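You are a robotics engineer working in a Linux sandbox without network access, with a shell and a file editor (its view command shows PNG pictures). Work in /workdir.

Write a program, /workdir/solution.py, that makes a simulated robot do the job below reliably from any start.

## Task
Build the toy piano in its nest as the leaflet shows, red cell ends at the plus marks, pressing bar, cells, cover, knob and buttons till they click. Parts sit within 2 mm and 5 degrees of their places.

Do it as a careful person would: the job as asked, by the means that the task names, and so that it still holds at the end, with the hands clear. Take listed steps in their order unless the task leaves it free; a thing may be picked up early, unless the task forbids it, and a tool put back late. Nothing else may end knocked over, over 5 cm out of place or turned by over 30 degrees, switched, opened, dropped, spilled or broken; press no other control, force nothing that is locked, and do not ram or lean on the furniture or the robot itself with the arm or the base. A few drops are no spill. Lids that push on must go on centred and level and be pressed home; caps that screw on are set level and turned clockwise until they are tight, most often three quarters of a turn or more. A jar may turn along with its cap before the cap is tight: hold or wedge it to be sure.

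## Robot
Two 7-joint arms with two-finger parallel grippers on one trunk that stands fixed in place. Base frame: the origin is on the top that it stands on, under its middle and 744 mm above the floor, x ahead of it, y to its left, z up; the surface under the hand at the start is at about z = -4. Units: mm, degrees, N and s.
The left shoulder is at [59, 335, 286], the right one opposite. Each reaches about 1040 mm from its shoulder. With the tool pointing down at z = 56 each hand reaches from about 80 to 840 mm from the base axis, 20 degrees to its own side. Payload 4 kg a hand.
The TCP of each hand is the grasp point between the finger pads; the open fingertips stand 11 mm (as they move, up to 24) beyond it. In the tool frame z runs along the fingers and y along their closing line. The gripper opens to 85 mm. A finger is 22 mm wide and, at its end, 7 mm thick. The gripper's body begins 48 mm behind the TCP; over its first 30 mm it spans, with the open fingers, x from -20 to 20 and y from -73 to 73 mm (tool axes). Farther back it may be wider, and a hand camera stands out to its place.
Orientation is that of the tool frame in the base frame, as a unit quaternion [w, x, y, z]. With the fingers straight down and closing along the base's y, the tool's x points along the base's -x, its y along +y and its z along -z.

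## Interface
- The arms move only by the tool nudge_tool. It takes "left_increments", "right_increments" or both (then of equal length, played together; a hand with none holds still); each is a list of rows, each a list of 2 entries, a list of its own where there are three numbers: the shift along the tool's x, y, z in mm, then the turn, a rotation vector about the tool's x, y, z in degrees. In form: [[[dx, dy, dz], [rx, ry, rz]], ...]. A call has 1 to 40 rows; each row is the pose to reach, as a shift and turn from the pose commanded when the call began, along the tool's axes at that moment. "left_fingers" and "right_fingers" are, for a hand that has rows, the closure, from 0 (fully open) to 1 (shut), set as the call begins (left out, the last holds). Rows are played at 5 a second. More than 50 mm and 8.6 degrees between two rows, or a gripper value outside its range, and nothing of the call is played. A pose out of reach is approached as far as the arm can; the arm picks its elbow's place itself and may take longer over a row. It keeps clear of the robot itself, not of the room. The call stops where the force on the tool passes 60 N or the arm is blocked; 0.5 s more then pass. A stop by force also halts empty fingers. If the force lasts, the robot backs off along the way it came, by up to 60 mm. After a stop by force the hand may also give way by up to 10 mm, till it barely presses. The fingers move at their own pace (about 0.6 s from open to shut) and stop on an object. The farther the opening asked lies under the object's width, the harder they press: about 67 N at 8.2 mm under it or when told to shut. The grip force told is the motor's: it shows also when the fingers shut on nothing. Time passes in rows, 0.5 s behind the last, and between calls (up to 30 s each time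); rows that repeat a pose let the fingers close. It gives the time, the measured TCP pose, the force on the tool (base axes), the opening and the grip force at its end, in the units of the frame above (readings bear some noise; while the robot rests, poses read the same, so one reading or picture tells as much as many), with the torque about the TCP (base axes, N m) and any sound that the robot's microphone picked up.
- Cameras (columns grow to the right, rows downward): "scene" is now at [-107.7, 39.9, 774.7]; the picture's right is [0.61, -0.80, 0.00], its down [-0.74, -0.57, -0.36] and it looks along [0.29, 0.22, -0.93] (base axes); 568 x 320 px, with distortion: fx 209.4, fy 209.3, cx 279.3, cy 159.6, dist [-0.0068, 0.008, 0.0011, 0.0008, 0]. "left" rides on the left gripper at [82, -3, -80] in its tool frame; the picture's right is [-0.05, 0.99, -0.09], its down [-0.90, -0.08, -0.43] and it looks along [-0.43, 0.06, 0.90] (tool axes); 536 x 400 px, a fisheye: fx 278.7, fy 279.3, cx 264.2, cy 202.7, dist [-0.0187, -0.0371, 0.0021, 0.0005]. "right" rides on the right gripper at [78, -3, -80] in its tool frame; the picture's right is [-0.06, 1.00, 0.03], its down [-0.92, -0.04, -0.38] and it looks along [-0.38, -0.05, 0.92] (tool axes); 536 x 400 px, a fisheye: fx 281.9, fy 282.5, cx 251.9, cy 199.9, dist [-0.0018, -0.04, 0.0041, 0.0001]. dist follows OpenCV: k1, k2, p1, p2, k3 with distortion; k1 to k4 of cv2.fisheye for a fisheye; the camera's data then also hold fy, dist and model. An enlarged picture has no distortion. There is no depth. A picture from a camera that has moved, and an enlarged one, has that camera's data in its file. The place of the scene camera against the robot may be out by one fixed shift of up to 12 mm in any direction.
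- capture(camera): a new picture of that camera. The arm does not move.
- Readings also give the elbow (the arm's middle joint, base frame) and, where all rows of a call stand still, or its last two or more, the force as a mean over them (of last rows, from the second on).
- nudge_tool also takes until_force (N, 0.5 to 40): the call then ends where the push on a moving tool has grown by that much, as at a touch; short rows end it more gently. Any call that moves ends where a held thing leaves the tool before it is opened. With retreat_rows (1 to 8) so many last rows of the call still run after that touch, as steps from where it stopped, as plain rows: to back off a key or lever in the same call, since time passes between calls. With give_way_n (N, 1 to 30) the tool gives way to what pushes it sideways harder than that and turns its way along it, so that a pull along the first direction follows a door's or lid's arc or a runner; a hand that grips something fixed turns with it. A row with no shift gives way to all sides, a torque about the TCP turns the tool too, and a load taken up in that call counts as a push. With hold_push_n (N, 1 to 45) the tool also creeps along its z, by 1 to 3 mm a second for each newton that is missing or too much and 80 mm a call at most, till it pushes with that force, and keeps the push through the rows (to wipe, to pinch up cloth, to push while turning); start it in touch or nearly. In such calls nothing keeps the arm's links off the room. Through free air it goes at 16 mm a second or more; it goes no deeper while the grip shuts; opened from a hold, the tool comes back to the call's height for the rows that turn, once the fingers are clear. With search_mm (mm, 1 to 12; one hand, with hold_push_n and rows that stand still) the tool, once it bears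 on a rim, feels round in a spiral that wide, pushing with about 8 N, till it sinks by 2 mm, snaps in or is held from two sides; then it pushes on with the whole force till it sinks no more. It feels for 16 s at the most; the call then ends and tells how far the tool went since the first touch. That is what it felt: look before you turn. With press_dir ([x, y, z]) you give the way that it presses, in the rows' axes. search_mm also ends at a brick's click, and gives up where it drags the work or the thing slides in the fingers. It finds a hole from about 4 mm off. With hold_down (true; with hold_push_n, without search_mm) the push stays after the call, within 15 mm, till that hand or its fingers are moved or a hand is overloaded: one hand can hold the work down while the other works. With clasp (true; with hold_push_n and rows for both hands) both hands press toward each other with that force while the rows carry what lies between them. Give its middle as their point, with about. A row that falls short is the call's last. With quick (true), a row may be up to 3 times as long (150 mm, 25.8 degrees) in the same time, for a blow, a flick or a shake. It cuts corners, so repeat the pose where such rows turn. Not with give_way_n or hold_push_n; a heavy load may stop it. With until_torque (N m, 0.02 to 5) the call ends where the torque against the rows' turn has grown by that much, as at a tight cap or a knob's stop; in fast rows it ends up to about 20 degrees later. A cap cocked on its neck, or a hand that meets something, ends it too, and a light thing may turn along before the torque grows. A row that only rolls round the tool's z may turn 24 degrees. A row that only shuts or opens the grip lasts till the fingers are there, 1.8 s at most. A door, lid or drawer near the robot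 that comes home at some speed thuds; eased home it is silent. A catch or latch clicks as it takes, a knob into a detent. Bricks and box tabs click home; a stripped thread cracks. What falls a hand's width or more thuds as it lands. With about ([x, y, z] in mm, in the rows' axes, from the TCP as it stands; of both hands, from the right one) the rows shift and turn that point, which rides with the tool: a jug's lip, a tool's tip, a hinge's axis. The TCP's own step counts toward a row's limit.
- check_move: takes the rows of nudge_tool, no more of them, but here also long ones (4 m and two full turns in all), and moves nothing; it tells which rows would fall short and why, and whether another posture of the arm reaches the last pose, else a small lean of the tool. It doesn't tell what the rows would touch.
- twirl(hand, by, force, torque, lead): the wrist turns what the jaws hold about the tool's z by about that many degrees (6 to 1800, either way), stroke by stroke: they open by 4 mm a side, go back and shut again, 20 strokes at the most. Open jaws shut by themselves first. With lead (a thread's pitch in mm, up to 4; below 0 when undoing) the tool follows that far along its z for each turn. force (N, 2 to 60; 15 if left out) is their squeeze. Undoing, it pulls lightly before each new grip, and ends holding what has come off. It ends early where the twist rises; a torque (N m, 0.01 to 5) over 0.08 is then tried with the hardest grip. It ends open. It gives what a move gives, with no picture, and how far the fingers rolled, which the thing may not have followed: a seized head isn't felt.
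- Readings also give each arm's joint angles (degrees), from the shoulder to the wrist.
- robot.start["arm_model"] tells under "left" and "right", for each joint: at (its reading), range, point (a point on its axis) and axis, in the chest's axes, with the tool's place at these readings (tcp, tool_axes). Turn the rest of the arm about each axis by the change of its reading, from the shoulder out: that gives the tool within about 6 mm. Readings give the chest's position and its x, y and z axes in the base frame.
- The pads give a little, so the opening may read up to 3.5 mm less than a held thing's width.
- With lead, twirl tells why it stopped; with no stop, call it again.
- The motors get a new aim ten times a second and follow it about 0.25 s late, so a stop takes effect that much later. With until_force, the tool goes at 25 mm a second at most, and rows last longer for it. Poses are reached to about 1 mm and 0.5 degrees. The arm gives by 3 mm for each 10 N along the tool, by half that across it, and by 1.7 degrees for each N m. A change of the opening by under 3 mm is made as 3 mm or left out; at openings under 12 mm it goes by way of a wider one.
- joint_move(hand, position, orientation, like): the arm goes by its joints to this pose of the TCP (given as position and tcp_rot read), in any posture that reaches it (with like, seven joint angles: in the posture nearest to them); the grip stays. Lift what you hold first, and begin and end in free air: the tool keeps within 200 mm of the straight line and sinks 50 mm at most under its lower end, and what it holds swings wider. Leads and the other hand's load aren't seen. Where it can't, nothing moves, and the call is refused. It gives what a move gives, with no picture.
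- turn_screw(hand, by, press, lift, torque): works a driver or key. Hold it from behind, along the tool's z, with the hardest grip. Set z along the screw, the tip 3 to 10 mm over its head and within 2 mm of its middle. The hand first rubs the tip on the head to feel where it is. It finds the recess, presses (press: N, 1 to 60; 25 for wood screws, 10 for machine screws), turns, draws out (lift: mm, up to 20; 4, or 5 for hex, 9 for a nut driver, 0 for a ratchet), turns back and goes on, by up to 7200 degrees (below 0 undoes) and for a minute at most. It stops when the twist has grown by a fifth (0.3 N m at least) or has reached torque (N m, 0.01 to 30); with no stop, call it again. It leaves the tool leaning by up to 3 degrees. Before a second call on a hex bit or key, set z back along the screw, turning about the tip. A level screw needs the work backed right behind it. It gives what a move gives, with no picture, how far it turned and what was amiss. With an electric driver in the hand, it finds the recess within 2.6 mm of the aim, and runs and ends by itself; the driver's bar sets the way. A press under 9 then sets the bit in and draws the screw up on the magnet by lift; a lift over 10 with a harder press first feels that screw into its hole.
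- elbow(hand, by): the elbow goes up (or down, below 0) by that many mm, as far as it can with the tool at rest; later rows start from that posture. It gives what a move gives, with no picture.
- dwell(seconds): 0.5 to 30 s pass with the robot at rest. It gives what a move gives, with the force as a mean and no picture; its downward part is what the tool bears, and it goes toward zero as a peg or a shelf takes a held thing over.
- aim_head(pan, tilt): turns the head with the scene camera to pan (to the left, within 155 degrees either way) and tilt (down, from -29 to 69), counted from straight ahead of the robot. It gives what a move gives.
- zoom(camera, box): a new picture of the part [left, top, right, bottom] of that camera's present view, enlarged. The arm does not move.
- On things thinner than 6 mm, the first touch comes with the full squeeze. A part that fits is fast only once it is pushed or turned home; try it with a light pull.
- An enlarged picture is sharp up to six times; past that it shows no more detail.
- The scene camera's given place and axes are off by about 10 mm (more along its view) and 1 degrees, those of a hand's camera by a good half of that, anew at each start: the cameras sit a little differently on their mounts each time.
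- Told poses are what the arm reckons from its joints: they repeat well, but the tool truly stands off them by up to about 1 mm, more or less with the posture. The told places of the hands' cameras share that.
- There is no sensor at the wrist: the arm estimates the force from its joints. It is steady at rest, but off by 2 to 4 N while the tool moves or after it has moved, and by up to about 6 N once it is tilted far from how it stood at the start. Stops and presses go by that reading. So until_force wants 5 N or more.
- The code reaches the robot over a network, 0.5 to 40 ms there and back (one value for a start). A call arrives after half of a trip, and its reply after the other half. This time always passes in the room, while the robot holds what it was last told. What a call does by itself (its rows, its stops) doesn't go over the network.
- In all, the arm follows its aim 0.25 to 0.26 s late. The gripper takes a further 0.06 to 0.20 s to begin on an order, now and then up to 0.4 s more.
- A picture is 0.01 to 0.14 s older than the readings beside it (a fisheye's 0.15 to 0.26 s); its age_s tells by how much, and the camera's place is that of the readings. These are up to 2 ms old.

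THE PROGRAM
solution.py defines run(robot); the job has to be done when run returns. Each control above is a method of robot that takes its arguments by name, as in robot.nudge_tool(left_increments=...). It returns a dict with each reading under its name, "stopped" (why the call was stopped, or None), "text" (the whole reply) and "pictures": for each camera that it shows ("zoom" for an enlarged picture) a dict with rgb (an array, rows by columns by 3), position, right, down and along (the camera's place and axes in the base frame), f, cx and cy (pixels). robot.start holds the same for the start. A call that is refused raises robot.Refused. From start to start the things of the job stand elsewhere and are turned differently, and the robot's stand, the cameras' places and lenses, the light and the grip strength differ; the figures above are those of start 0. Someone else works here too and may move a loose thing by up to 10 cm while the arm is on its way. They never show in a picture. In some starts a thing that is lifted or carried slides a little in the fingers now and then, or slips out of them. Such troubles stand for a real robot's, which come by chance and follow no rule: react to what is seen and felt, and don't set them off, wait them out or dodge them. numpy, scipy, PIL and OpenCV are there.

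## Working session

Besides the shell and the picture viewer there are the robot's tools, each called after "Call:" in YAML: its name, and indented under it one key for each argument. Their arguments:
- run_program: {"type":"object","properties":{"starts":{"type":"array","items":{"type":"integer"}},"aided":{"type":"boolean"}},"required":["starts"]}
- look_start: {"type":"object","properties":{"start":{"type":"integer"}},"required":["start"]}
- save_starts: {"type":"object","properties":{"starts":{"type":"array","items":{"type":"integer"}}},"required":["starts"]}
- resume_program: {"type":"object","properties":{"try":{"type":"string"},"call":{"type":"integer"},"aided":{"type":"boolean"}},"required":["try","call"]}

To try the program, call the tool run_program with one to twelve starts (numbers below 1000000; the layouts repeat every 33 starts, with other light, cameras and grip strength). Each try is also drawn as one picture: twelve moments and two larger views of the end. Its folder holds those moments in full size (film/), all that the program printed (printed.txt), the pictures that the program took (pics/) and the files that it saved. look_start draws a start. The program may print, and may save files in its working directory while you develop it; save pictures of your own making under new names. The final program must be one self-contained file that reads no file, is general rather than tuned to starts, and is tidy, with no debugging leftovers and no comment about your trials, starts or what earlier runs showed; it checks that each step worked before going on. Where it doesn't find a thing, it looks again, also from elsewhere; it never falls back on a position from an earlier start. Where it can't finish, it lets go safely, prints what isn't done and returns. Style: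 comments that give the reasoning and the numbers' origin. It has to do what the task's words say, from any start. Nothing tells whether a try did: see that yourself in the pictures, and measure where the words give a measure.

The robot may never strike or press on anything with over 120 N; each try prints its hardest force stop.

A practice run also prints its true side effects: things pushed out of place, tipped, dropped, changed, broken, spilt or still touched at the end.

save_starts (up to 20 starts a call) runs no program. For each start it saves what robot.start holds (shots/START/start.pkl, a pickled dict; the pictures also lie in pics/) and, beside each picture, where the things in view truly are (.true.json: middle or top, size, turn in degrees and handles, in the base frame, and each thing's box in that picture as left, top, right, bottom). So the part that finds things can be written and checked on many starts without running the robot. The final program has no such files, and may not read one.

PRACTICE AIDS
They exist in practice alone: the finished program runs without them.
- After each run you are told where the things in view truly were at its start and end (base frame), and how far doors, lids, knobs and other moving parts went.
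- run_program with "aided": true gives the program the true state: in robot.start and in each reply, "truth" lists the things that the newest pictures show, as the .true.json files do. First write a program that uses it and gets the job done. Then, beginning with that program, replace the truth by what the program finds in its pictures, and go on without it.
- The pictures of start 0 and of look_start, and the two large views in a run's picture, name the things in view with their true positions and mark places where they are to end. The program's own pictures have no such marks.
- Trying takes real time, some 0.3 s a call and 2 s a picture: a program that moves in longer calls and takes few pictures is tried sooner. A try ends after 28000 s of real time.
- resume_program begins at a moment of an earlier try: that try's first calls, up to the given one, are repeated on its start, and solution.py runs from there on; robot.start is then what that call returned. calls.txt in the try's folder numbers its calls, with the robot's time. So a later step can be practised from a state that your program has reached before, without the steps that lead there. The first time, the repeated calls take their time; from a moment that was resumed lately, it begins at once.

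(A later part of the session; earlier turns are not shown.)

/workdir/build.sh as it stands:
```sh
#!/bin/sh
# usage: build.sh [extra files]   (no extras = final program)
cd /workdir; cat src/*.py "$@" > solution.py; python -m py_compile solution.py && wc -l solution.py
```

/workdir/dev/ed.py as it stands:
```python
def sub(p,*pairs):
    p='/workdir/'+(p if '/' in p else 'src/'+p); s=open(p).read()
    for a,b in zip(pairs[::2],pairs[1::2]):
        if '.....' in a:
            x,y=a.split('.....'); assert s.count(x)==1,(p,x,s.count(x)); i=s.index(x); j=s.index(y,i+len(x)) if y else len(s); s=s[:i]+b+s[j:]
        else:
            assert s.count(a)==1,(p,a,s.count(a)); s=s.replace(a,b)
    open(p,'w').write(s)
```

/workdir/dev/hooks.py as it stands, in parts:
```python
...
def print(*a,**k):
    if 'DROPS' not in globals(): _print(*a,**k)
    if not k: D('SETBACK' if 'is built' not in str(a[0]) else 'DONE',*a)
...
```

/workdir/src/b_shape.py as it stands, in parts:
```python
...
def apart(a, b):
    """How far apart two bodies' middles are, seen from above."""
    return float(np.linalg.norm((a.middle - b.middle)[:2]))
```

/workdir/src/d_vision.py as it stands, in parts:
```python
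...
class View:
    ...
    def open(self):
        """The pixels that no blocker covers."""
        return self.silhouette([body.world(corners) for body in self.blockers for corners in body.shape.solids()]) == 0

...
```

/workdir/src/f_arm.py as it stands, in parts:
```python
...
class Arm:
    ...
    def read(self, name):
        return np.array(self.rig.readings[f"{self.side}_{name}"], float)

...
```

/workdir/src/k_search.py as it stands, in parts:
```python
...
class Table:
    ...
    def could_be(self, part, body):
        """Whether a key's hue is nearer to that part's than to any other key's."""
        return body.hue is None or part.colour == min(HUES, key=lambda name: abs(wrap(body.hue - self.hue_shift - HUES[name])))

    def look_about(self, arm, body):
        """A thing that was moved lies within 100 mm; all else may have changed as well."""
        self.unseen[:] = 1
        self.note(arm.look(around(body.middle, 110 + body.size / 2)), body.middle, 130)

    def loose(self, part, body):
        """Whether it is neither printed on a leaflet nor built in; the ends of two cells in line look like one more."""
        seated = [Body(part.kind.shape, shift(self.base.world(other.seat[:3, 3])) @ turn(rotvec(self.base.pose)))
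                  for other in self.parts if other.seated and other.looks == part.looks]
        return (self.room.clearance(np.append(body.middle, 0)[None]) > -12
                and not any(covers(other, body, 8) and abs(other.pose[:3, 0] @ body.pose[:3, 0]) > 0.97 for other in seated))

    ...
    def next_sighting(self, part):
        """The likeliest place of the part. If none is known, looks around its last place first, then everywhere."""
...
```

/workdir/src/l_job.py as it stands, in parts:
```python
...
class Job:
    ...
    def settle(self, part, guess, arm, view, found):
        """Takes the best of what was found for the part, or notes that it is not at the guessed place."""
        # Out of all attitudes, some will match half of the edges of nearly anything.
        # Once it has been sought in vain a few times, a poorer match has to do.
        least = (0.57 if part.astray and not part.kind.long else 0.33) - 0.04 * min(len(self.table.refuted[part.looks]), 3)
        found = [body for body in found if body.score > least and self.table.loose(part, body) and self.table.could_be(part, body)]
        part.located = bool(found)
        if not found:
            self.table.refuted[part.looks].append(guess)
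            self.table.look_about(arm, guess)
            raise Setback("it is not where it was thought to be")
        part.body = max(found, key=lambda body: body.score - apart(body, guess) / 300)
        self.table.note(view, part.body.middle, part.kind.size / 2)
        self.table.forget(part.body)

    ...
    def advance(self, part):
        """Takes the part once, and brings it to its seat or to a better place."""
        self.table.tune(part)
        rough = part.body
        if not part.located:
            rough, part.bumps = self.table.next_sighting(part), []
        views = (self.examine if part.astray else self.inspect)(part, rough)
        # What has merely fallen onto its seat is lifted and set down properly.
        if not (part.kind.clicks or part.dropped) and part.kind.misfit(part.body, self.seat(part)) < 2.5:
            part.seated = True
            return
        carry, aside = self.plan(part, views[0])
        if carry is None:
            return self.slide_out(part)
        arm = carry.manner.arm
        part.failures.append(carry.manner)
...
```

View /workdir/v/a.png

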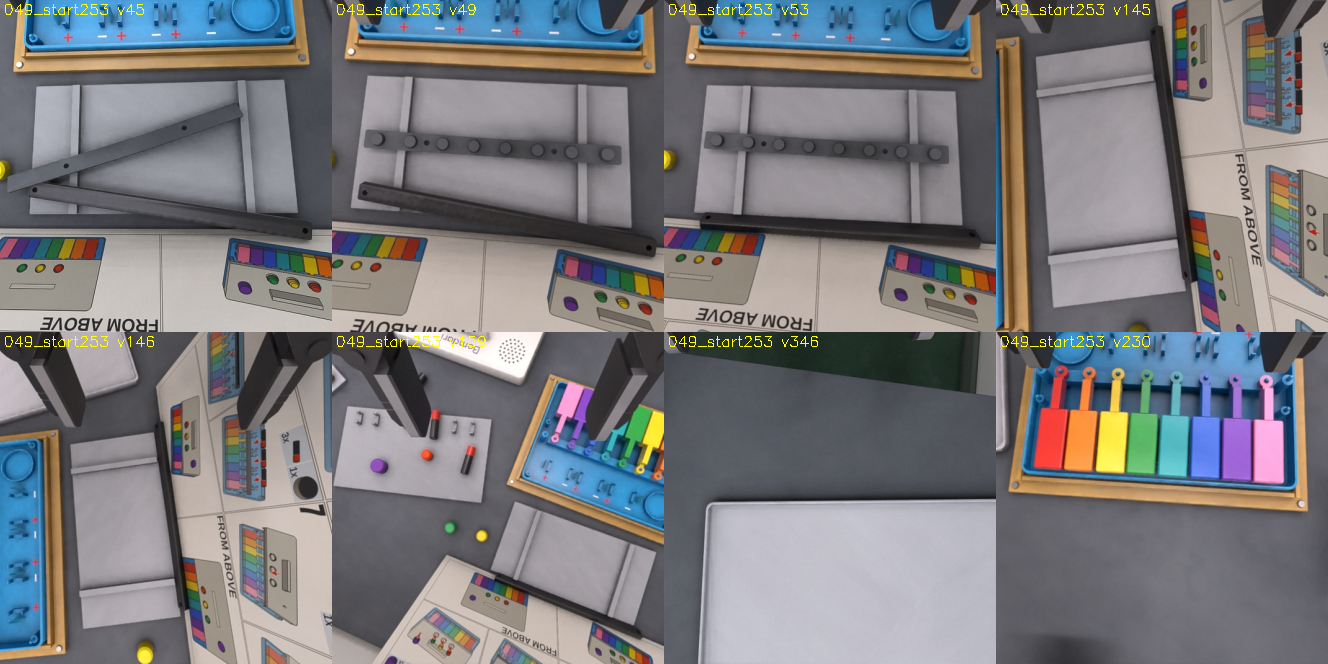

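```bash
cd /workdir && python3 - <<'EOF'
import glob,re,collections
S=collections.defaultdict(list)
for f in sorted(glob.glob('runs/0[2-4]*/dev.txt')):
    if int(f[5:8])<24: continue
    for l in open(f):
        m=re.search(r'FALLEN #\d+ (.*?) \[.*?sc ([\d.]+) n \d+ \[(.*?)\] up.*cpu \d+ (.*)',l)
        if m:
            k=m[1].split()[-1]; k='cell' if k.isdigit() else k
            p=[float(x) for x in m[3].split()]; T=eval(m[4])
            ok=any(sum((a-b)**2 for a,b in zip(p,t[0]))<64 for t in T)
            S[k,ok].append(float(m[2]))
for k in sorted(S): print(k,len(S[k]),' '.join('%.2f'%x for x in (sorted(S[k])[:22] if k[1] else sorted(S[k])[::-1][:22])))
EOF
awk '$1>1236 && $1<1712' runs/049_start253/dev.txt | grep -E -A1 "view.*look_from" | grep -E "spot|SETB" | sed -E 's/ +/ /g' | cut -c1-100; awk '$1>1690 && $1<1712' runs/049_start253/dev.txt | tail -8 | sed -E 's/ +/ /g' | cut -c1-120
```

```text
('bar', False) 37 0.93 0.75 0.68 0.57 0.57 0.54 0.51 0.41 0.35 0.32 0.32 0.31 0.30 0.30 0.30 0.29 0.29 0.28 0.28 0.27 0.26 0.24
('bar', True) 25 0.21 0.27 0.30 0.31 0.44 0.47 0.54 0.54 0.60 0.64 0.68 0.69 0.71 0.71 0.71 0.72 0.75 0.77 0.80 0.83 0.84 0.85
('board', False) 27 0.98 0.94 0.94 0.93 0.93 0.93 0.93 0.92 0.92 0.92 0.92 0.51 0.00 0.00 0.00 0.00 0.00 0.00 0.00 0.00 0.00 0.00
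('board', True) 112 0.07 0.12 0.42 0.42 0.50 0.52 0.54 0.54 0.55 0.56 0.57 0.57 0.58 0.59 0.59 0.59 0.60 0.60 0.60 0.61 0.62 0.62
('button', False) 37 0.98 0.97 0.97 0.96 0.95 0.95 0.95 0.94 0.92 0.92 0.91 0.89 0.87 0.86 0.85 0.85 0.84 0.80 0.79 0.79 0.79 0.79
('cell', False) 3 0.00 0.00 0.00
('cell', True) 35 0.68 0.79 0.79 0.79 0.80 0.80 0.81 0.82 0.82 0.82 0.83 0.83 0.83 0.83 0.86 0.87 0.87 0.88 0.89 0.91 0.91 0.91
('cover', True) 6 0.93 0.93 0.94 0.94 0.95 0.97
('key', False) 2 0.43 0.00
('key', True) 23 0.69 0.74 0.82 0.84 0.84 0.85 0.86 0.86 0.87 0.88 0.89 0.89 0.89 0.90 0.91 0.91 0.91 0.93 0.93 0.93 0.93 0.93
('knob', False) 1 0.88
('speaker', True) 16 0.80 0.83 0.90 0.94 0.95 0.96 0.96 0.96 0.96 0.97 0.97 0.98 0.98 0.98 0.98 0.98
('strip', False) 25 0.37 0.31 0.29 0.28 0.28 0.28 0.28 0.27 0.27 0.27 0.27 0.27 0.27 0.26 0.26 0.26 0.24 0.22 0.19 0.17 0.17 0.03
('strip', True) 107 0.25 0.26 0.27 0.29 0.30 0.30 0.32 0.34 0.35 0.37 0.37 0.37 0.40 0.40 0.40 0.40 0.41 0.42 0.43 0.43 0.43 0.43
1695.0 c752 nudge l move<fly<travel 3 p [177.2, -31.4, 261.1] F [-0.3, -1.3, 0.9] o 85.2 0.0 q [-2, 7, -79, 118, 12, 41,
1695.0 view 227 left survey<next_sighting<advance
1701.5 c754 nudge l fly<park<travel 17 p [478.1, 398.8, 287.5] F [0.2, -1.1, 1.5] o 85.2 0.1 q [-44, 15, -44, 98, 13, 62
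1703.0 c755 elbow l park<travel<look_from 0 p [478.0, 398.8, 287.8] F [-0.1, -1.5, 0.6] o 85.2 0.1 q [-27, 12, -22, 98, 
1704.9 c756 nudge l move<fly<park 3 p [478.0, 400.0, 287.5] F [0.0, -2.1, 0.0] o 85.2 0.1 q [-28, 12, -22, 98, 6, 61, -5
1708.8 c757 nudge l fly<park<travel 17 p [139.3, 783.4, 307.7] F [3.2, -0.7, 0.9] o 85.2 0.0 q [-74, 21, 10, 80, -4, 79,
1708.8 SETBACK key bar: no camera can get over it
1708.8 TRY ck757 key bar astray
```

```bash
cd /workdir && python3 - <<'EOF'
exec(open('/workdir/dev/ed.py').read())
sub('l_job.py',"""        # Out of all attitudes, some will match half of the edges of nearly anything.
.....            self.table.look_about(arm, guess)""",'''        refuted = self.table.refuted[part.looks]

        def least(body):
            """Out of all attitudes, some will match half of the edges of nearly anything.

            Once it has been sought in vain a few times, a poorer match has to do. A tray's rim makes
            a poor match for a long part; but those do not roll, and are not moved by over 100 mm.
            """
            far = np.interp(apart(body, part.body), (120, 300), (0, 0.25))
            return (0.33 if not part.astray else 0.33 + far if part.kind.long else 0.57) - 0.04 * min(len(refuted), 3)

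        found = [body for body in found if body.score > least(body) and self.table.loose(part, body) and self.table.could_be(part, body)]
        part.located = bool(found)
        if not found:
            refuted.append(guess)
            if not part.astray and (part.kind.long or len(refuted) > 2):
                # It may have been knocked over, and then looks that sought it upright count for nothing.
                part.astray = True
                refuted.clear()
''')
sub('l_job.py',"""            rough, part.bumps = self.table.next_sighting(part), []
""","""            rough, part.bumps = self.table.next_sighting(part), []
            part.body = part.body or rough
""")
EOF
grep -n -A8 "^def apart" src/*.py; grep "TRY.*key bar" runs/049_start253/dev.txt | head -1
for f in runs/0[34]*/dev.txt; do awk -v f=$f '/TRY/{t=$0} /SETBACK (key bar|dome strip|contact board): it is not where/{if(t!~/astray/)print f,t}' $f; done | sed -E 's/ +/ /g' | cut -c1-80
```

```text
src/b_shape.py:187:def apart(a, b):
src/b_shape.py-188-    """How far apart two bodies' middles are, seen from above."""
src/b_shape.py-189-    return float(np.linalg.norm((a.middle - b.middle)[:2]))
src/b_shape.py-190-
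src/b_shape.py-191-
1098.4 TRY ck513 key bar 
runs/039_start228/dev.txt 705.6 TRY ck401 key bar 
runs/039_start229/dev.txt 964.6 TRY ck486 key bar 
runs/039_start229/dev.txt 1017.6 TRY ck505 key bar 
runs/045_start228/dev.txt 705.6 TRY ck401 key bar 
runs/049_start253/dev.txt 1098.4 TRY ck513 key bar 
runs/049_start253/dev.txt 1118.0 TRY ck521 key bar 
runs/049_start253/dev.txt 1236.1 TRY ck570 key bar 
runs/049_start253/dev.txt 1386.4 TRY ck629 key bar 
```

```bash
cd /workdir && ls && wc -l src/*.py && cat dev/b.sh && ls runs | tail -15
```

```text
__pycache__
build.sh
dev
dev.txt
pics
runs
shots
solution.py
src
start0
v
    81 src/a_geom.py
   191 src/b_shape.py
   224 src/c_models.py
   299 src/d_vision.py
    88 src/e_detect.py
   439 src/f_arm.py
   151 src/g_setup.py
   154 src/h_kit.py
   250 src/i_find.py
   206 src/j_plan.py
   158 src/k_search.py
   473 src/l_job.py
  2714 total
#!/bin/sh
# b.sh 'python settings' [run ck]   dev build
cd /workdir; printf '\n%s\n' "$1" > /tmp/opts.py
[ -n "$2" ] && python -c "
import base64,zlib;print('CK=',base64.b64encode(zlib.compress(open('runs/$2/ck$3.pkl','rb').read())))" >> /tmp/opts.py
./build.sh /tmp/opts.py dev/hooks.py
047_start250
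047_start251
047_start252
048_start249
049_start253
049_start254
049_start255
049_start256
049_start257
049_start258
049_start259
049_start260
049_start263
049_start264
049_start265
```

```bash
cd /workdir && cat src/k_search.py
```

```text
# ---------------------------------------------------------------------------
# Keeping track of what lies where on the table.
# ---------------------------------------------------------------------------
class Table:
    def __init__(self, arms, base, parts):
        self.arms, self.room, self.base, self.parts = arms, arms[0].room, base, parts
        # The bench ends about 620 mm to the left of the base and 370 before it; the wall is 420 behind it.
        grid = np.array(list(itertools.product(span(600, 40), span(360, 40) + 30, [-FLOOR_HEIGHT])))
        points = apply(base.pose, grid)
        self.points = points[[self.room.clearance(np.append(p, 0)[None]) > -20 for p in points]]
        self.unseen = np.ones(len(self.points))
        self.sightings = {part.looks: [] for part in parts}     # the best first
        self.refuted = {part.looks: [] for part in parts}       # those that a closer look did not bear out
        self.key_hues = []
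        # Where both arms reach, from x = 0 to 800 and y = -550 to 550 in cells of 2 mm: whether it looked bare.
        self.bare = np.zeros((400, 550), np.uint8)

    @cached_property
    def lookouts(self):
        """Poses high above the table, each with the points that its camera sees steeply, past the fingers."""
        found = []
        for arm, bearing, radius, spin, tilt in itertools.product(
                self.arms, range(-90, 91, 18), (260, 380, 500, 620), (0, 80, -80, 155, -155), (0, 20)):
            T = arm.charted([bearing, radius, self.room.table + 270, 0, 0, spin]) @ turn(Y * tilt)
            if arm.posture(T) and arm.clearance(T, WIDE) > 30:
                camera = T @ arm.mount
                q = apply(inv(camera), self.points)
                ray = unit(self.points - camera[:3, 3])
                found.append((arm, T, (np.abs(q[:, :2]).max(1) < 0.68 * q[:, 2]) & (ray[:, 2] < -0.75)
                              & (ray @ T[:3, 0] > -0.6 * ray @ T[:3, 2])))
        return found

    def survey(self, weights):
        """Takes the picture that shows most of the weighted, unseen points for the least travel, if there is one."""
        wanted = weights * self.unseen
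        arm, T, seen = max(self.lookouts, key=lambda c: c[2] @ wanted / (c[0].effort(c[1]) + 30 + 15 * c[0].parked))
        if seen @ wanted < 0.5:
            return False
        self.lookouts = [c for c in self.lookouts if c[1] is not T]
        with suppress(Setback):
            arm.travel(T, WIDE)
            view = arm.look(apply(arm.pose @ arm.mount, around(Z, 0.78)))
            self.unseen[seen] = 0
            self.note(view, view.on_level(view.centre - (0, 60), self.room.table), 300)
        return True

    def note(self, view, middle, reach):
        """Looks in the view for bare table, and for the parts that have not yet been seen clearly."""
        x, y = np.indices(self.bare.shape)
        uv = view.project(np.dstack([2 * x, 2 * y - 550, 0 * x + self.room.table]))[0]
        shown = view.shows(uv) & (sample(cv2.erode(np.uint8(view.open), np.ones((15, 15))), uv) > 0)
        self.bare[shown] = sample(cv2.dilate(np.uint8(view.steps | (view.chroma() > 0.5)), np.ones((5, 5))), uv)[shown] == 0
        waiting = [part for part in self.parts if not part.seated]
        for looks, part in {part.looks: part for part in waiting[::-1]}.items():
            known = self.sightings[looks]
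            if sum(body.score > 0.7 and self.could_be(part, body) for body in known) < sum(other.looks == looks for other in waiting):
                found = spot(view, part, self.room.table, self.base.scale, middle, reach)
                found = [body for body in found if self.loose(part, body)]
                self.key_hues += [body.hue for body in found if part.kind is KEY and body.score > 0.6]
                known += found
                known.sort(key=lambda body: -body.score)
                known[:] = [body for i, body in enumerate(known) if all(apart(body, other) > 11 for other in known[:i])]
        for part in waiting:
            self.tune(part)

    @property
    def hue_shift(self):
        """The hues of all keys are shifted alike, by up to half of the step from red to orange."""
        shifts = span(15, 1)
        misses = np.abs(wrap(np.subtract.outer(np.subtract.outer(self.key_hues, shifts), list(HUES.values())))).min(2)
        return shifts[np.argmin(np.sum(np.minimum(misses, 12) ** 2, axis=0) + shifts ** 2 / 4)]

    def tune(self, part):
        """Sets the hues in which a key is sought; for one that may have fallen on the base, short of the base's."""
        if part.kind is KEY:
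            part.hue = HUES[part.colour] + self.hue_shift
            step = wrap(self.base.hue - part.hue)
            if part.astray and 8 < abs(step) < 34:
                part.hue += step / 2 - np.copysign(17, step)

    def could_be(self, part, body):
        """Whether a key's hue is nearer to that part's than to any other key's."""
        return body.hue is None or part.colour == min(HUES, key=lambda name: abs(wrap(body.hue - self.hue_shift - HUES[name])))

    def look_about(self, arm, body):
        """A thing that was moved lies within 100 mm; all else may have changed as well."""
        self.unseen[:] = 1
        self.note(arm.look(around(body.middle, 110 + body.size / 2)), body.middle, 130)

    def loose(self, part, body):
        """Whether it is neither printed on a leaflet nor built in; the ends of two cells in line look like one more."""
        seated = [Body(part.kind.shape, shift(self.base.world(other.seat[:3, 3])) @ turn(rotvec(self.base.pose)))
                  for other in self.parts if other.seated and other.looks == part.looks]
        return (self.room.clearance(np.append(body.middle, 0)[None]) > -12
                and not any(covers(other, body, 8) and abs(other.pose[:3, 0] @ body.pose[:3, 0]) > 0.97 for other in seated))

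    def forget(self, body):
        """Clears the place of a body that is about to be taken: look-alikes go with the thing itself."""
        corners = body.shape.corners()
        outline = body.world(corners * 1.1 + 5 * np.sign(corners - corners.mean(0)))[:, 1::-1] / 2 + (275, 0)
        cv2.fillConvexPoly(self.bare, cv2.convexHull(np.int32(outline)), 1)
        for known in self.sightings.values():
            known[:] = [other for other in known if not covers(body, other)]

    def credit(self, part, body):
        """A sighting's score; less where a closer look found nothing, where another part fits better, or far from a fall."""
        rivals = [other for looks, known in self.sightings.items() for other in known
                  if looks[0] != part.kind.name and other.score > body.score]
        doubts = (sum(covers(other, body) for other in rivals) + 2 * (not self.could_be(part, body))
                  + sum(covers(other, body, 14) for other in self.refuted[part.looks]))
        return body.score * 0.6 ** doubts / (1 + part.astray * apart(body, part.body or self.base) / 400)

    def next_sighting(self, part):
        """The likeliest place of the part. If none is known, looks around its last place first, then everywhere."""
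        known, credit = self.sightings[part.looks], partial(self.credit, part)
        for _ in range(3):
            for reach in (130, 300, np.inf):
                near = np.linalg.norm(self.points - (part.body or self.base).middle, axis=1) < reach
                while max(map(credit, known), default=0) < 0.33 and self.survey(near):
                    pass
            if known:
                return known.pop(int(np.argmax([credit(body) for body in known])))
            self.unseen[:] = 1
            part.astray = True
        raise Lost(f"the {part.name} is nowhere to be seen")

    def neighbours(self, body):
        return [other for known in self.sightings.values() for other in known
                if other.score > 0.6 and 14 < apart(body, other) < 160]

    def free_spots(self, part, attitude):
        """Poses on bare table, with room for the fingers, for the part lying so; the handiest for both arms first."""
        shape = part.kind.laid
        corners = apply(attitude, shape.corners() * self.base.scale)
        lo, hi = corners.min(0), corners.max(0)
        resting = shift(-(lo[0] + hi[0]) / 2, -(lo[1] + hi[1]) / 2, -lo[2]) @ attitude
        if part.kind.long and part.home is not None:
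            yield from (part.home @ turn(Z * yaw) @ resting for yaw in (0, 180))
        spots = [shift(x, y, self.room.table) for x in range(160, 660, 25) for y in range(-400, 401, 25)]
        spots.sort(key=lambda T: max(abs(np.linalg.norm((T[:3, 3] - arm.shoulder)[:2]) - 440) for arm in self.arms))
        margin = 20 if max(hi - lo) < 110 else 10
        patch = np.array(list(itertools.product(*(span((b - a) / 2 + margin, 2) for a, b in zip(lo[:2], hi)), [0])))
        # The cover's top is as plain as the table.
        taken = [self.base] + [body for known in self.sightings.values() for body in known if body.score > 0.5]
        for T, yaw in itertools.product(spots, range(0, 360, 30)):
            x, y, z = apply(T @ turn(Z * yaw), patch).T
            pose = T @ turn(Z * yaw) @ resting
            if (self.bare[np.int32(x / 2), np.int32(y / 2 + 275)].all() and self.room.clearance(np.c_[x, y, z, 0 * z]) > 0
                    and not any(covers(body, Body(shape, pose)) for body in taken)):
                yield pose


def covers(body, other, margin=5):
    """Whether the other one's middle lies on the body, seen from above."""
    lo, hi = body.shape.corners()[[0, -1], :2]
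    return bool(np.all(np.abs(body.local(other.middle)[:2] - (lo + hi) / 2) < (hi - lo) / 2 + margin))
```

```bash
cd /workdir && cat src/l_job.py
```

```text
# ---------------------------------------------------------------------------
# The job.
# ---------------------------------------------------------------------------
def from_side(wanted):
    """The cost of a camera's place, for a look from that direction."""
    return lambda arm, T, direction: np.linalg.norm(direction - wanted) + arm.effort(T) / 150


class Job:
    def __init__(self, rig, arms):
        self.rig, self.arms = rig, arms
        base = base_from_head(self.rig)
        columns = [(*arm.shoulder[:2], 63) for arm in self.arms] + [(-45, 0, 63)]
        self.room = Room(-4, base.pose @ shift(0, 235, -FLOOR_HEIGHT), columns)
        for arm, other in zip(self.arms, self.arms[::-1]):
            arm.room, arm.other = self.room, other
        # The arm that has the base at the handier distance measures it; the other one then only its own camera.
        first = min(self.arms, key=lambda arm: abs(np.linalg.norm((base.pose[:3, 3] - arm.shoulder)[:2]) - 400))
        base, redness = calibrate(first, base, (40, 40, 12, 5, 0.06), 3)
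        self.room.table = base.pose[2, 3] - FLOOR_HEIGHT
        self.room.leaflet = base.pose @ shift(0, 243, -FLOOR_HEIGHT)
        base, more = calibrate(first.other, base, (0.7, 0.7, 0.7, 0.1, 0.001), 2)
        sheet, hues = read_leaflet(self.arms, base)
        self.room.leaflet = flat(*sheet.pose[:2, 3], self.room.table, yaw_of(base.pose))
        self.parts = parts_list(hues, redness + more)
        self.piano = base       # the base with all that is built in so far
        self.table = Table(self.arms, base, self.parts)

    def seat(self, part, piano=None):
        piano = piano or self.piano
        pose = piano.pose @ part.seat
        pose[:3, 3] = piano.world(part.seat[:3, 3])
        return Body(part.kind.laid, pose, piano.scale)

    # Looking and planning ------------------------------------------------
    def look_from(self, body, cost):
        """A picture of the body from the cheapest place, by cost(arm, pose, the direction toward the camera)."""
        size = body.size
        places = [(arm, T, unit((T @ arm.mount)[:3, 3] - body.middle)) for arm in self.arms
                  for T in arm.outlooks(body.middle, 185 + 0.35 * size, 4 + size / 17)]
        places.sort(key=lambda place: cost(*place))
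        # Where there is no way to one place, there is mostly none to its neighbours.
        for arm, T, _ in places[:2] + places[3::4]:
            with suppress(Setback):
                arm.travel(T, WIDE)
                return arm, arm.look(around(body.middle, size / 2 + 35))
        raise Setback("no camera can get over it")

    def settle(self, part, guess, arm, view, found):
        """Takes the best of what was found for the part, or notes that it is not at the guessed place."""
        refuted = self.table.refuted[part.looks]

        def least(body):
            """Out of all attitudes, some will match half of the edges of nearly anything.

            Once it has been sought in vain a few times, a poorer match has to do. A tray's rim makes
            a poor match for a long part; but those do not roll, and are not moved by over 100 mm.
            """
            far = np.interp(apart(body, part.body), (120, 300), (0, 0.25))
            return (0.33 if not part.astray else 0.33 + far if part.kind.long else 0.57) - 0.04 * min(len(refuted), 3)

        found = [body for body in found if body.score > least(body) and self.table.loose(part, body) and self.table.could_be(part, body)]
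        part.located = bool(found)
        if not found:
            refuted.append(guess)
            if not part.astray and (part.kind.long or len(refuted) > 2):
                # It may have been knocked over, and then looks that sought it upright count for nothing.
                part.astray = True
                refuted.clear()
            self.table.look_about(arm, guess)
            raise Setback("it is not where it was thought to be")
        part.body = max(found, key=lambda body: body.score - apart(body, guess) / 300)
        self.table.note(view, part.body.middle, part.kind.size / 2)
        self.table.forget(part.body)

    def inspect(self, part, rough):
        """Looks at an upright part from above, with the hand that is likely to take it, turned about as it will be then."""
        kind = part.kind
        carry = best_carry(*(holds(self.arms, kind, kind.grips, body, TAKE_GAP, lambda T, opening: 0)
                             for body in (rough, self.seat(part))), part.failures)

        # A lamp's reflection can wash out a glossy top, so each look after a miss is from another side.
        misses = len(self.table.refuted[part.looks])
        sight = turn(X * 14 * min(misses, 1)) @ turn(Z * 137 * misses)

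        def cost(arm, T, direction):
            likely = carry.manner and arm is carry.manner.arm
            return tilt_of(sight @ toward(direction)) + (gap(T, rough.pose @ carry.take)[1] / 12 if likely else arm.effort(T) / 4 + 20)

        arm, view = self.look_from(rough, cost)
        found = spot(view, part, self.room.table, rough.scale, rough.middle, 30, [replace(rough, score=1.0)])
        self.settle(part, rough, arm, view, found)
        if kind is BAR:
            return [view, self.look_across(part, view)]
        part.body = best_fit(kind, part.body, [view], freedom(kind, 3, 5, 8), widths=(2, 1.2, 0.6, 0.3, 0.2))
        return [view]

    def look_across(self, part, above):
        """From above, the plain bar hardly shows how high its ends are, and one of them may have come off its rail."""
        across = turn(Z * yaw_of(part.body.pose))[:3, 1]
        _, view = self.look_from(part.body, from_side(unit(Z - 0.55 * across * np.sign(across @ self.piano.pose[:3, 1]))))
        part.body = racked_bar(part.body, [above, view], self.room.table)
        return view

    def examine(self, part, rough):
        """Looks at a part that may lie anyhow, from above and from both sides."""
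        across = rough.pose[:3, 0 if part.kind is KEY else 1] * (1, 1, 0)
        views = []
        for wanted in (unit(Z + 0.55 * unit(across)), unit(Z - 0.55 * unit(across)), Z):
            arm, view = self.look_from(rough, from_side(wanted))
            views.insert(0, view)
        self.settle(part, rough, arm, view, [fallen(views, part, rough, self.piano)])
        return views

    def plan(self, part, view):
        """The next carry, and the free spot where it ends if the seat is easier to get to from there.

        There is no carry for a long part that had better be slid away from the leaflet first.
        """
        kind, body = part.kind, part.body
        near = [self.piano] + part.bumps + self.table.neighbours(body)
        grips = kind.grips + (roomy_grips(kind.grips[0], body, near) if part.astray and kind in (BOARD, BAR) else [])

        def seen(T, opening):
            """On the piano, its model tells better than a picture what is in the way."""
            return 0 if covers(self.piano, body, -15) else clutter(view, body, T, opening)

        start = {}
        if tilt_of(body.pose) < 25:
            start = holds(self.arms, kind, grips, body, TAKE_GAP,
                          lambda T, opening: 12 * np.sqrt(crowding(raised(T, 1.5), opening, near)) + seen(T, opening))
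            start = {manner: (cost + part.slip_cost(manner.tilt), grasp) for manner, (cost, grasp) in start.items()}
        # Beside the speaker's ring, a finger's link would pass over the wall by a hair's breadth only.
        sag = shift(Z * -2.5 * (kind is SPEAKER))
        end = holds(self.arms, kind, grips, self.seat(part).carried(shift(Z * kind.drop)), LEAVE_GAP,
                    lambda T, opening: 40 * np.sqrt(crowding(sag @ T, opening, [self.piano])))
        direct = best_carry(start, end, part.failures)
        options = [(direct.cost, direct, None)]
        least = [min((cost for cost, _ in ways.values()), default=np.inf) for ways in (start, end)]
        # Each detour makes the next one dearer, the more so for a long part, which mostly goes back to its rack.
        # The thin board is hard to get off the bare table, so it goes there only as a last resort.
        detour = DETOUR * (1 + part.detours * (3 if kind.long else 1))
        if direct.cost > sum(least) + detour and (kind is not BOARD or direct.cost > 400):
            for pose in itertools.islice(self.table.free_spots(part, np.eye(4)), 0, 200, 5):
                there = holds(self.arms, kind, grips, replace(body, pose=pose), TAKE_GAP, lambda T, opening: 0)
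                first, second = best_carry(start, there, part.failures), best_carry(there, end, part.failures)
                options.append((first.cost + second.cost + detour, first, pose))
                if options[-1][0] < sum(least) + detour + 8:
                    break
        if part.astray or not start:
            pinches = between_fins(kind.pinches, body, self.piano) if kind.long and covers(self.piano, body) else kind.pinches
            pinch = best_pinch(self.arms, part, pinches, near, seen)
            options.append((pinch.cost + detour + least[1], pinch, None))
        x, y, _ = apply(inv(self.room.leaflet), body.middle)
        if kind.long and abs(x) < 212 and y > -25:
            options.append((200 * (not part.failures), None, None))
        cost, carry, pose = min(options, key=lambda option: option[0])
        if cost == np.inf:
            raise Setback("no hand can get at it")
        return carry, pose

    # Taking --------------------------------------------------------------
    def take(self, part, carry, views):
        arm, grip, kind, body = carry.manner.arm, carry.manner.grip, part.kind, part.body
        T, width = body.pose_at(grip.place[0]) @ carry.take, grip.width * body.scale
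        arm.travel(raised(T, 45), width + TAKE_GAP)
        if arm.feel(raised(T, grip.depth + 16)) > 4:
            raise Setback("the hand met something above it")
        # This last picture, at a slant, gives the height, and shows whether the part is still there.
        views = views + [arm.look(body.world(body.shape.corners() * 1.1 + np.sign(body.shape.corners()) * 10))]
        body = fit(sighted(body, views[0]), views, (1, 1, 6, 0, 0, 0, 0), search=(0, 0, span(9, 0.5), 0, 0, 0, 0))
        body = best_fit(kind, centred(body), views, freedom(kind, 1, 1, 3), [self.piano])
        if not part.astray:
            # From above alone, a part that leans on something may seem to lean the other way.
            level = replace(body, pose=flat(*body.pose[:3, 3], yaw_of(body.pose)))
            spread = np.multiply(freedom(kind, 2, 5, min(1000 / kind.size, 15))[:6], (1, 1, 1, 1, 1, 0.3))
            body = second_opinion(kind, body, level, spread, views, freedom(kind, 1, 1, 3), [self.piano])
        body = fit(body, views[-1:], freedom(kind, 0.7, 0.2, 0.3), [self.piano], widths=(0.8, 0.5, 0.3, 0.2))
        if body.score < (0.45 if part.astray else 0.6):
            raise Setback("it does not lie as it was seen")
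        part.body = body
        if part.home is None:
            part.home = flat(*body.pose[:3, 3], yaw_of(body.pose))
        T = body.pose_at(grip.place[0]) @ carry.take
        if arm.clearance(T) < -10:
            raise Setback("the hand has no room to take it that way")
        # The lower finger of a leaning hand meets the table early.
        sunk = self.room.table - apply(T, finger_points(arm.opening))[:, 2].min()
        slack = max(grip.slack, (3.5 + kind.long) * part.astray, sunk + 2)
        if arm.feel(raised(T, grip.depth + 5)) > 3 or arm.feel(T, 3) > slack:
            part.bumps.append(Body(fingertip_marks(arm.opening), arm.pose))
            raise Setback("the fingers met something beside it")
        if arm.pose[2, 3] > T[2, 3] + 0.7:
            # Pressed on what it lies on with 10 to 15 N, the pads do not ride up over a thin part.
            arm.move(shift(Z * (-4 if kind is BOARD else -2.5)) @ arm.aim)
        try:
            arm.close_on(width, kind.squeeze)
        finally:
            if arm.opening > width + 3:
                part.bumps.append(Body(fingertip_marks(arm.opening), raised(arm.pose, 5)))
        # The pads centre it and square it up; what else the hand was off by stays.
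        off = inv(T) @ arm.pose
        off = shift(off[:3, 3] * (1, 0, 1)) @ turn(rotvec(off) * Y)
        arm.load, arm.droop = Body(kind.laid, inv(carry.leave @ off), body.scale), kind.droop

    def hand_over(self, kind, giver, T, pinch, grasp):
        """The other hand takes the part in the air, from its top side."""
        taker, width = giver.other, pinch.width * giver.load.scale
        giver.travel(T)
        U = giver.pose @ giver.load.pose @ grasp
        taker.parked = False
        taker.fly(U @ shift(Z * -90), width + MEET_GAP)
        try:
            if taker.feel(U) > 3:
                raise Setback("the hands do not get close enough to each other")
            taker.close_on(width, kind.squeeze)
            taker.load, taker.droop, giver.load = replace(giver.load, pose=inv(grasp)), 2 * kind.droop, None
        finally:
            free = giver if taker.load else taker
            free.grip(free.opening + MEET_GAP)
            free.move(free.aim @ shift(Z * -90), 12)

    def finger_on(self, part, way=0 * X):
        """Sets shut fingertips on the middle of the part's top, with a hand that can go that way from there.

        Upright, their flat ends keep it level; tilted, they bear with one corner, and may cock it.
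        """
        top = part.body.world((0, part.kind.grips[0].place[1], part.kind.shape.corners()[-1, 2]))
        options = []
        for arm, heading, tilt in itertools.product(self.arms, range(0, 360, 15), (0, 3, 10, 20, 30, 40)):
            T = shift(top) @ hand_pose(heading, tilt) @ shift(min(2 * tilt, 10), 0, -fingertip(0))
            cost = tilt + 10 * max(0, 3 - arm.clearance(T, 0)) if way.any() else 10 * tilt
            options.append((cost + arm.strain(0, T, shift(Z * 70) @ T, shift(way) @ T) + arm.effort(T), arm, T))
        cost, arm, T = min(options, key=lambda option: option[0])
        if cost == np.inf:
            raise Setback("no finger can get at it")
        arm.travel(T, 0)
        arm.feel(shift(Z * 12) @ T)
        arm.feel(shift(Z * -4) @ T, 2)
        return arm

    def slide_out(self, part):
        """Slides a long part along the leaflet's foot, where no finger fits behind it, till its middle is well beside the sheet."""
        way = self.room.leaflet[:3, 0] * (-290 - apply(inv(self.room.leaflet), part.body.middle)[0])
        # Even drawn slowly, it follows the fingers by only 90 percent.
        arm = self.finger_on(part, way / 0.9)
        arm.press(10)
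        # In the shadows there, touch tells better than a picture whether it has really left its rack.
        if apply(arm.pose, Z * fingertip(0))[2] < self.room.table + 15:
            arm.drag(way / 0.9, 10)
            part.body, part.astray = part.body.carried(shift(way)), True
        arm.move(shift(Z * 25) @ arm.aim, 8)
        part.bumps, part.failures = [], []

    # Setting down --------------------------------------------------------
    def set_aside(self, part, arm, pose):
        T = pose @ inv(arm.load.pose)
        arm.travel(T)
        if arm.feel(shift(Z * 12) @ T) > 3:
            raise Setback("something is in the way on the free spot")
        arm.feel(shift(Z * -6) @ T, 2)
        part.body, part.bumps = replace(arm.load, pose=pose), []
        part.astray |= part.kind.long
        arm.release(TAKE_GAP)

    def put_down(self, part, arm):
        """Sets the held part on a free spot: upright if the grasp allows, else as it lay."""
        attitude = np.eye(4) if stands_up(inv(arm.load.pose)) else turn(rotvec(turn(Z * -yaw_of(part.body.pose)) @ part.body.pose))
        spots = list(itertools.islice(self.table.free_spots(part, attitude), 300))
        costs = [arm.strain(WIDE, pose @ inv(arm.load.pose), shift(Z * 90) @ pose @ inv(arm.load.pose))
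                 + i / 10 + 200 * (part.kind is BOARD and i > 1) for i, pose in enumerate(spots)]
        if min(costs, default=np.inf) == np.inf:
            raise Setback("there is no free spot to set it down")
        self.set_aside(part, arm, spots[int(np.argmin(costs))])

    def measure(self, part, arm):
        """Finds the held part and the piano in the same pictures, so that the arm's own errors cancel; gives the seat."""
        kind, expected = part.kind, arm.load.carried(arm.pose)
        views = arm.look_over(expected) + [arm.look(around(self.seat(part).middle, 75))]
        expected = replace(expected, pivot=inv(arm.load.pose) @ shift(Z * 20))
        doubt, widths = (2, 0.5, 1, 1, 3, 0 if kind.repeat == ROUND else 1, 0), (0.8, 0.5, 0.3, 0.2)
        load = best_fit(kind, expected, views, doubt, widths=widths, search=(span(4, 0.5), 0, span(2, 0.5), 0, span(3, 0.5), 0, 0))
        # It may have slid or swung in the plane of the pads.
        load = second_opinion(kind, load, load, (6, 0, 4, 0, 8, 0), views, doubt)
        if load.score < 0.4:
            raise Setback("it does not sit in the fingers as it was taken")
        arm.load = load.carried(inv(arm.pose))
        return self.seat(part, fit(self.piano, views, (0.7, 0.7, 0.5, 0.1, 0.1, 0.15, 0), [load], widths=widths))

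    def lined_up(self, part, arm):
        """Whether the held part is right over its seat: it sinks just as well where it has slid off beside its pins."""
        seat = self.measure(part, arm)
        load = arm.load.carried(arm.pose)
        return part.kind.misfit(load, seat.carried(shift(Z * (load.pose - seat.pose)[2, 3]))) < 3

    def insert(self, part, arm):
        """Lowers the held part onto its pins or into its rim by feel, presses it if it should click, and lets go."""
        kind, seat = part.kind, self.seat(part)

        def target(height):
            return shift(Z * height) @ seat.pose @ inv(arm.load.pose)

        def jammed():
            return arm.pose[2, 3] > target(max(kind.drop + 1.5, kind.entry - 3.5))[2, 3]

        if kind.long:
            carry_askew(arm, target(kind.entry + 20))
        arm.travel(target(kind.entry + 20))
        arm.move(target(kind.entry + 20), 12)
        seat = self.measure(part, arm)
        for attempt in range(3):
            arm.feel(target(kind.entry + 4))
            seat = self.measure(part, arm)
            arm.move(target(kind.entry + 2))
            arm.feel(target(kind.drop or -1.5), 2)
            if not jammed():
                break
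            if attempt:
                arm.press(10, search_mm=3)
                if self.rig.clicked or not jammed() and self.lined_up(part, arm):
                    break
            arm.ease()
            arm.feel(shift(Z * (target(kind.entry + 4) - arm.aim)[2, 3]) @ arm.aim)
        else:
            raise Setback("it jams above its seat")
        if kind.clicks:
            # Pushed harder than they squeeze, the pads would slide down the part.
            with suppress(Setback):
                arm.press_till_click(min(float(arm.read("grip_force")) + 6, 45))
        arm.release(LEAVE_GAP)

    def check_seat(self, part, arm, proud):
        """Looks whether the part lies on its seat, or up to that far above it. One picture tells the height to 2 mm."""
        arm.move(arm.aloft(arm.aim))
        arm.grip(70)
        seat = self.seat(part)
        views, widths = arm.look_over(seat), (0.8, 0.5, 0.3, 0.2)
        piano = fit(self.piano, views, (0.7, 0.7, 0.5, 0.1, 0.1, 0.15, 0), [seat], widths=widths)
        seat = self.seat(part, piano)
        refit = partial(best_fit, BAR) if part.kind is BAR else fit
        part.body = refit(centred(seat), views, freedom(part.kind, 1, 1, 2), [piano],
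                          search=(span(2, 0.5), span(2, 0.5), np.arange(-1, proud + 3, 0.5), 0, 0, 0, 0))
        height = np.clip((part.body.pose - seat.pose)[2, 3], 0, proud)
        if part.body.score < 0.6 or part.kind.misfit(part.body, seat.carried(shift(Z * height))) > 3 + proud / 4:
            part.astray = True
            raise Setback("it has come to lie off its seat")

    def press_home(self, part):
        """Presses on the part till it clicks."""
        arm = self.finger_on(part)
        arm.press_till_click(50)
        arm.ease()
        arm.move(shift(Z * 25) @ arm.aim, 8)
        if not self.rig.clicked:
            if part.kind is BAR and part.astray:
                # It looks the same from below, but clicks only the right way up.
                part.body = turned(part.body, DOWN)
            part.astray = True
            raise Setback("it does not click")

    # One part after the other --------------------------------------------
    def advance(self, part):
        """Takes the part once, and brings it to its seat or to a better place."""
        self.table.tune(part)
        rough = part.body
        if not part.located:
            rough, part.bumps = self.table.next_sighting(part), []
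            part.body = part.body or rough
        views = (self.examine if part.astray else self.inspect)(part, rough)
        # What has merely fallen onto its seat is lifted and set down properly.
        if not (part.kind.clicks or part.dropped) and part.kind.misfit(part.body, self.seat(part)) < 2.5:
            part.seated = True
            return
        carry, aside = self.plan(part, views[0])
        if carry is None:
            return self.slide_out(part)
        arm = carry.manner.arm
        part.failures.append(carry.manner)
        part.dropped = False
        self.take(part, carry, views)
        part.detours += isinstance(carry.manner.grip, Pinch) or aside is not None
        if isinstance(carry.manner.grip, Pinch):
            if not stands_up(carry.leave) and (place := meeting(arm, part.kind)):
                self.hand_over(part.kind, arm, *place)
                arm = arm.other
            self.put_down(part, arm)
        elif aside is not None:
            self.set_aside(part, arm, aside)
        else:
            self.insert(part, arm)
            if not part.kind.clicks:
                self.check_seat(part, arm, 0)
            elif not self.rig.clicked:
                self.check_seat(part, arm, 4)
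                self.press_home(part)
            part.seated = True
        part.failures.pop()

    def let_go(self, part):
        """Leaves both hands empty and clear, whatever went wrong."""
        for arm in sorted(self.arms, key=lambda arm: arm.load is not None):
            if arm.load and arm.holding:
                with suppress(Setback):
                    arm.ease()
                    self.put_down(part, arm)
            if arm.load and arm.holding:
                with suppress(Setback):
                    arm.feel(shift(Z * (self.room.table - arm.aim[2, 3])) @ arm.aim, 10)
            if arm.load:
                last = arm.load.carried(arm.pose)
                part.body = Body(last.shape, flat(*last.pose[:2, 3], self.room.table + 20, yaw_of(last.pose)), last.scale)
                part.astray, part.bumps = True, []
                part.dropped = (last.pose - self.seat(part).pose)[2, 3] > 30
            if arm.load or arm.aloft(arm.pose)[2, 3] > arm.pose[2, 3] + 10:
                arm.release(LEAVE_GAP)

    def install(self, part):
        setbacks, self.rig.clicked = 0, False
        for _ in range(16):
            try:
                self.advance(part)
            except Setback as setback:
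                print(f"{part.name}: {setback}")
                with suppress(Setback):
                    self.let_go(part)
                setbacks += 1
                part.astray |= setbacks > 4
                # Pulling at a part that has clicked home would lift the piano out of its nest.
                part.seated = part.kind.clicks and self.rig.clicked
            if part.seated:
                shape = self.piano.shape.joined(part.kind.laid, part.seat[:3, 3])
                self.piano = replace(self.piano, shape=shape)
                self.room.tallest = max(self.room.tallest, self.piano.world(shape.corners())[:, 2].max() - self.room.table)
                return
        raise Lost(f"the {part.name} could not be fitted")

    def misplaced(self):
        """Of the parts that still show, the names of those that a last look does not find on their seats."""
        arm, view = self.look_from(self.piano, from_side(Z))
        piano = fit(self.piano, [view], (2, 2, 0.5, 0, 0, 0.5, 0), search=(span(3, 0.5), span(3, 0.5), 0, 0, 0, 0, 0))
        seats = {part: self.seat(part, piano) for part in self.parts if part.kind in (KEY, COVER, KNOB, BUTTON)}
        for part, seat in seats.items():
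            others = [other for other in seats.values() if other is not seat]
            body = fit(centred(seat), [arm.look(around(seat.middle, seat.size / 2))], freedom(part.kind, 1, 0, 1), others)
            if body.score < 0.65 or part.kind.misfit(body, seat) > 2:
                yield part.name

    def build(self):
        while self.table.unseen.mean() > 0.1 and self.table.survey(1):
            pass
        try:
            for part in self.parts:
                self.install(part)
            doubtful = ", ".join(self.misplaced())
            print(f"All parts are fitted, but these do not look right: {doubtful}." if doubtful else "The piano is built.")
        except Setback as setback:
            print(f"All parts are fitted, but there was no last look: {setback}.")
        except Lost as loss:
            print(f"Stopped, as {loss}. Not fitted: {', '.join(part.name for part in self.parts if not part.seated)}.")
        for arm in self.arms:
            with suppress(Setback):
                arm.park()


def run(robot):
    rig = Rig(robot)
    arms = [Arm(rig, side) for side in ("left", "right")]
    for _ in range(3):
        try:
            return Job(rig, arms).build()
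        except Setback as setback:
            print(f"Setting up: {setback}")
    print("Nothing is built.")
```

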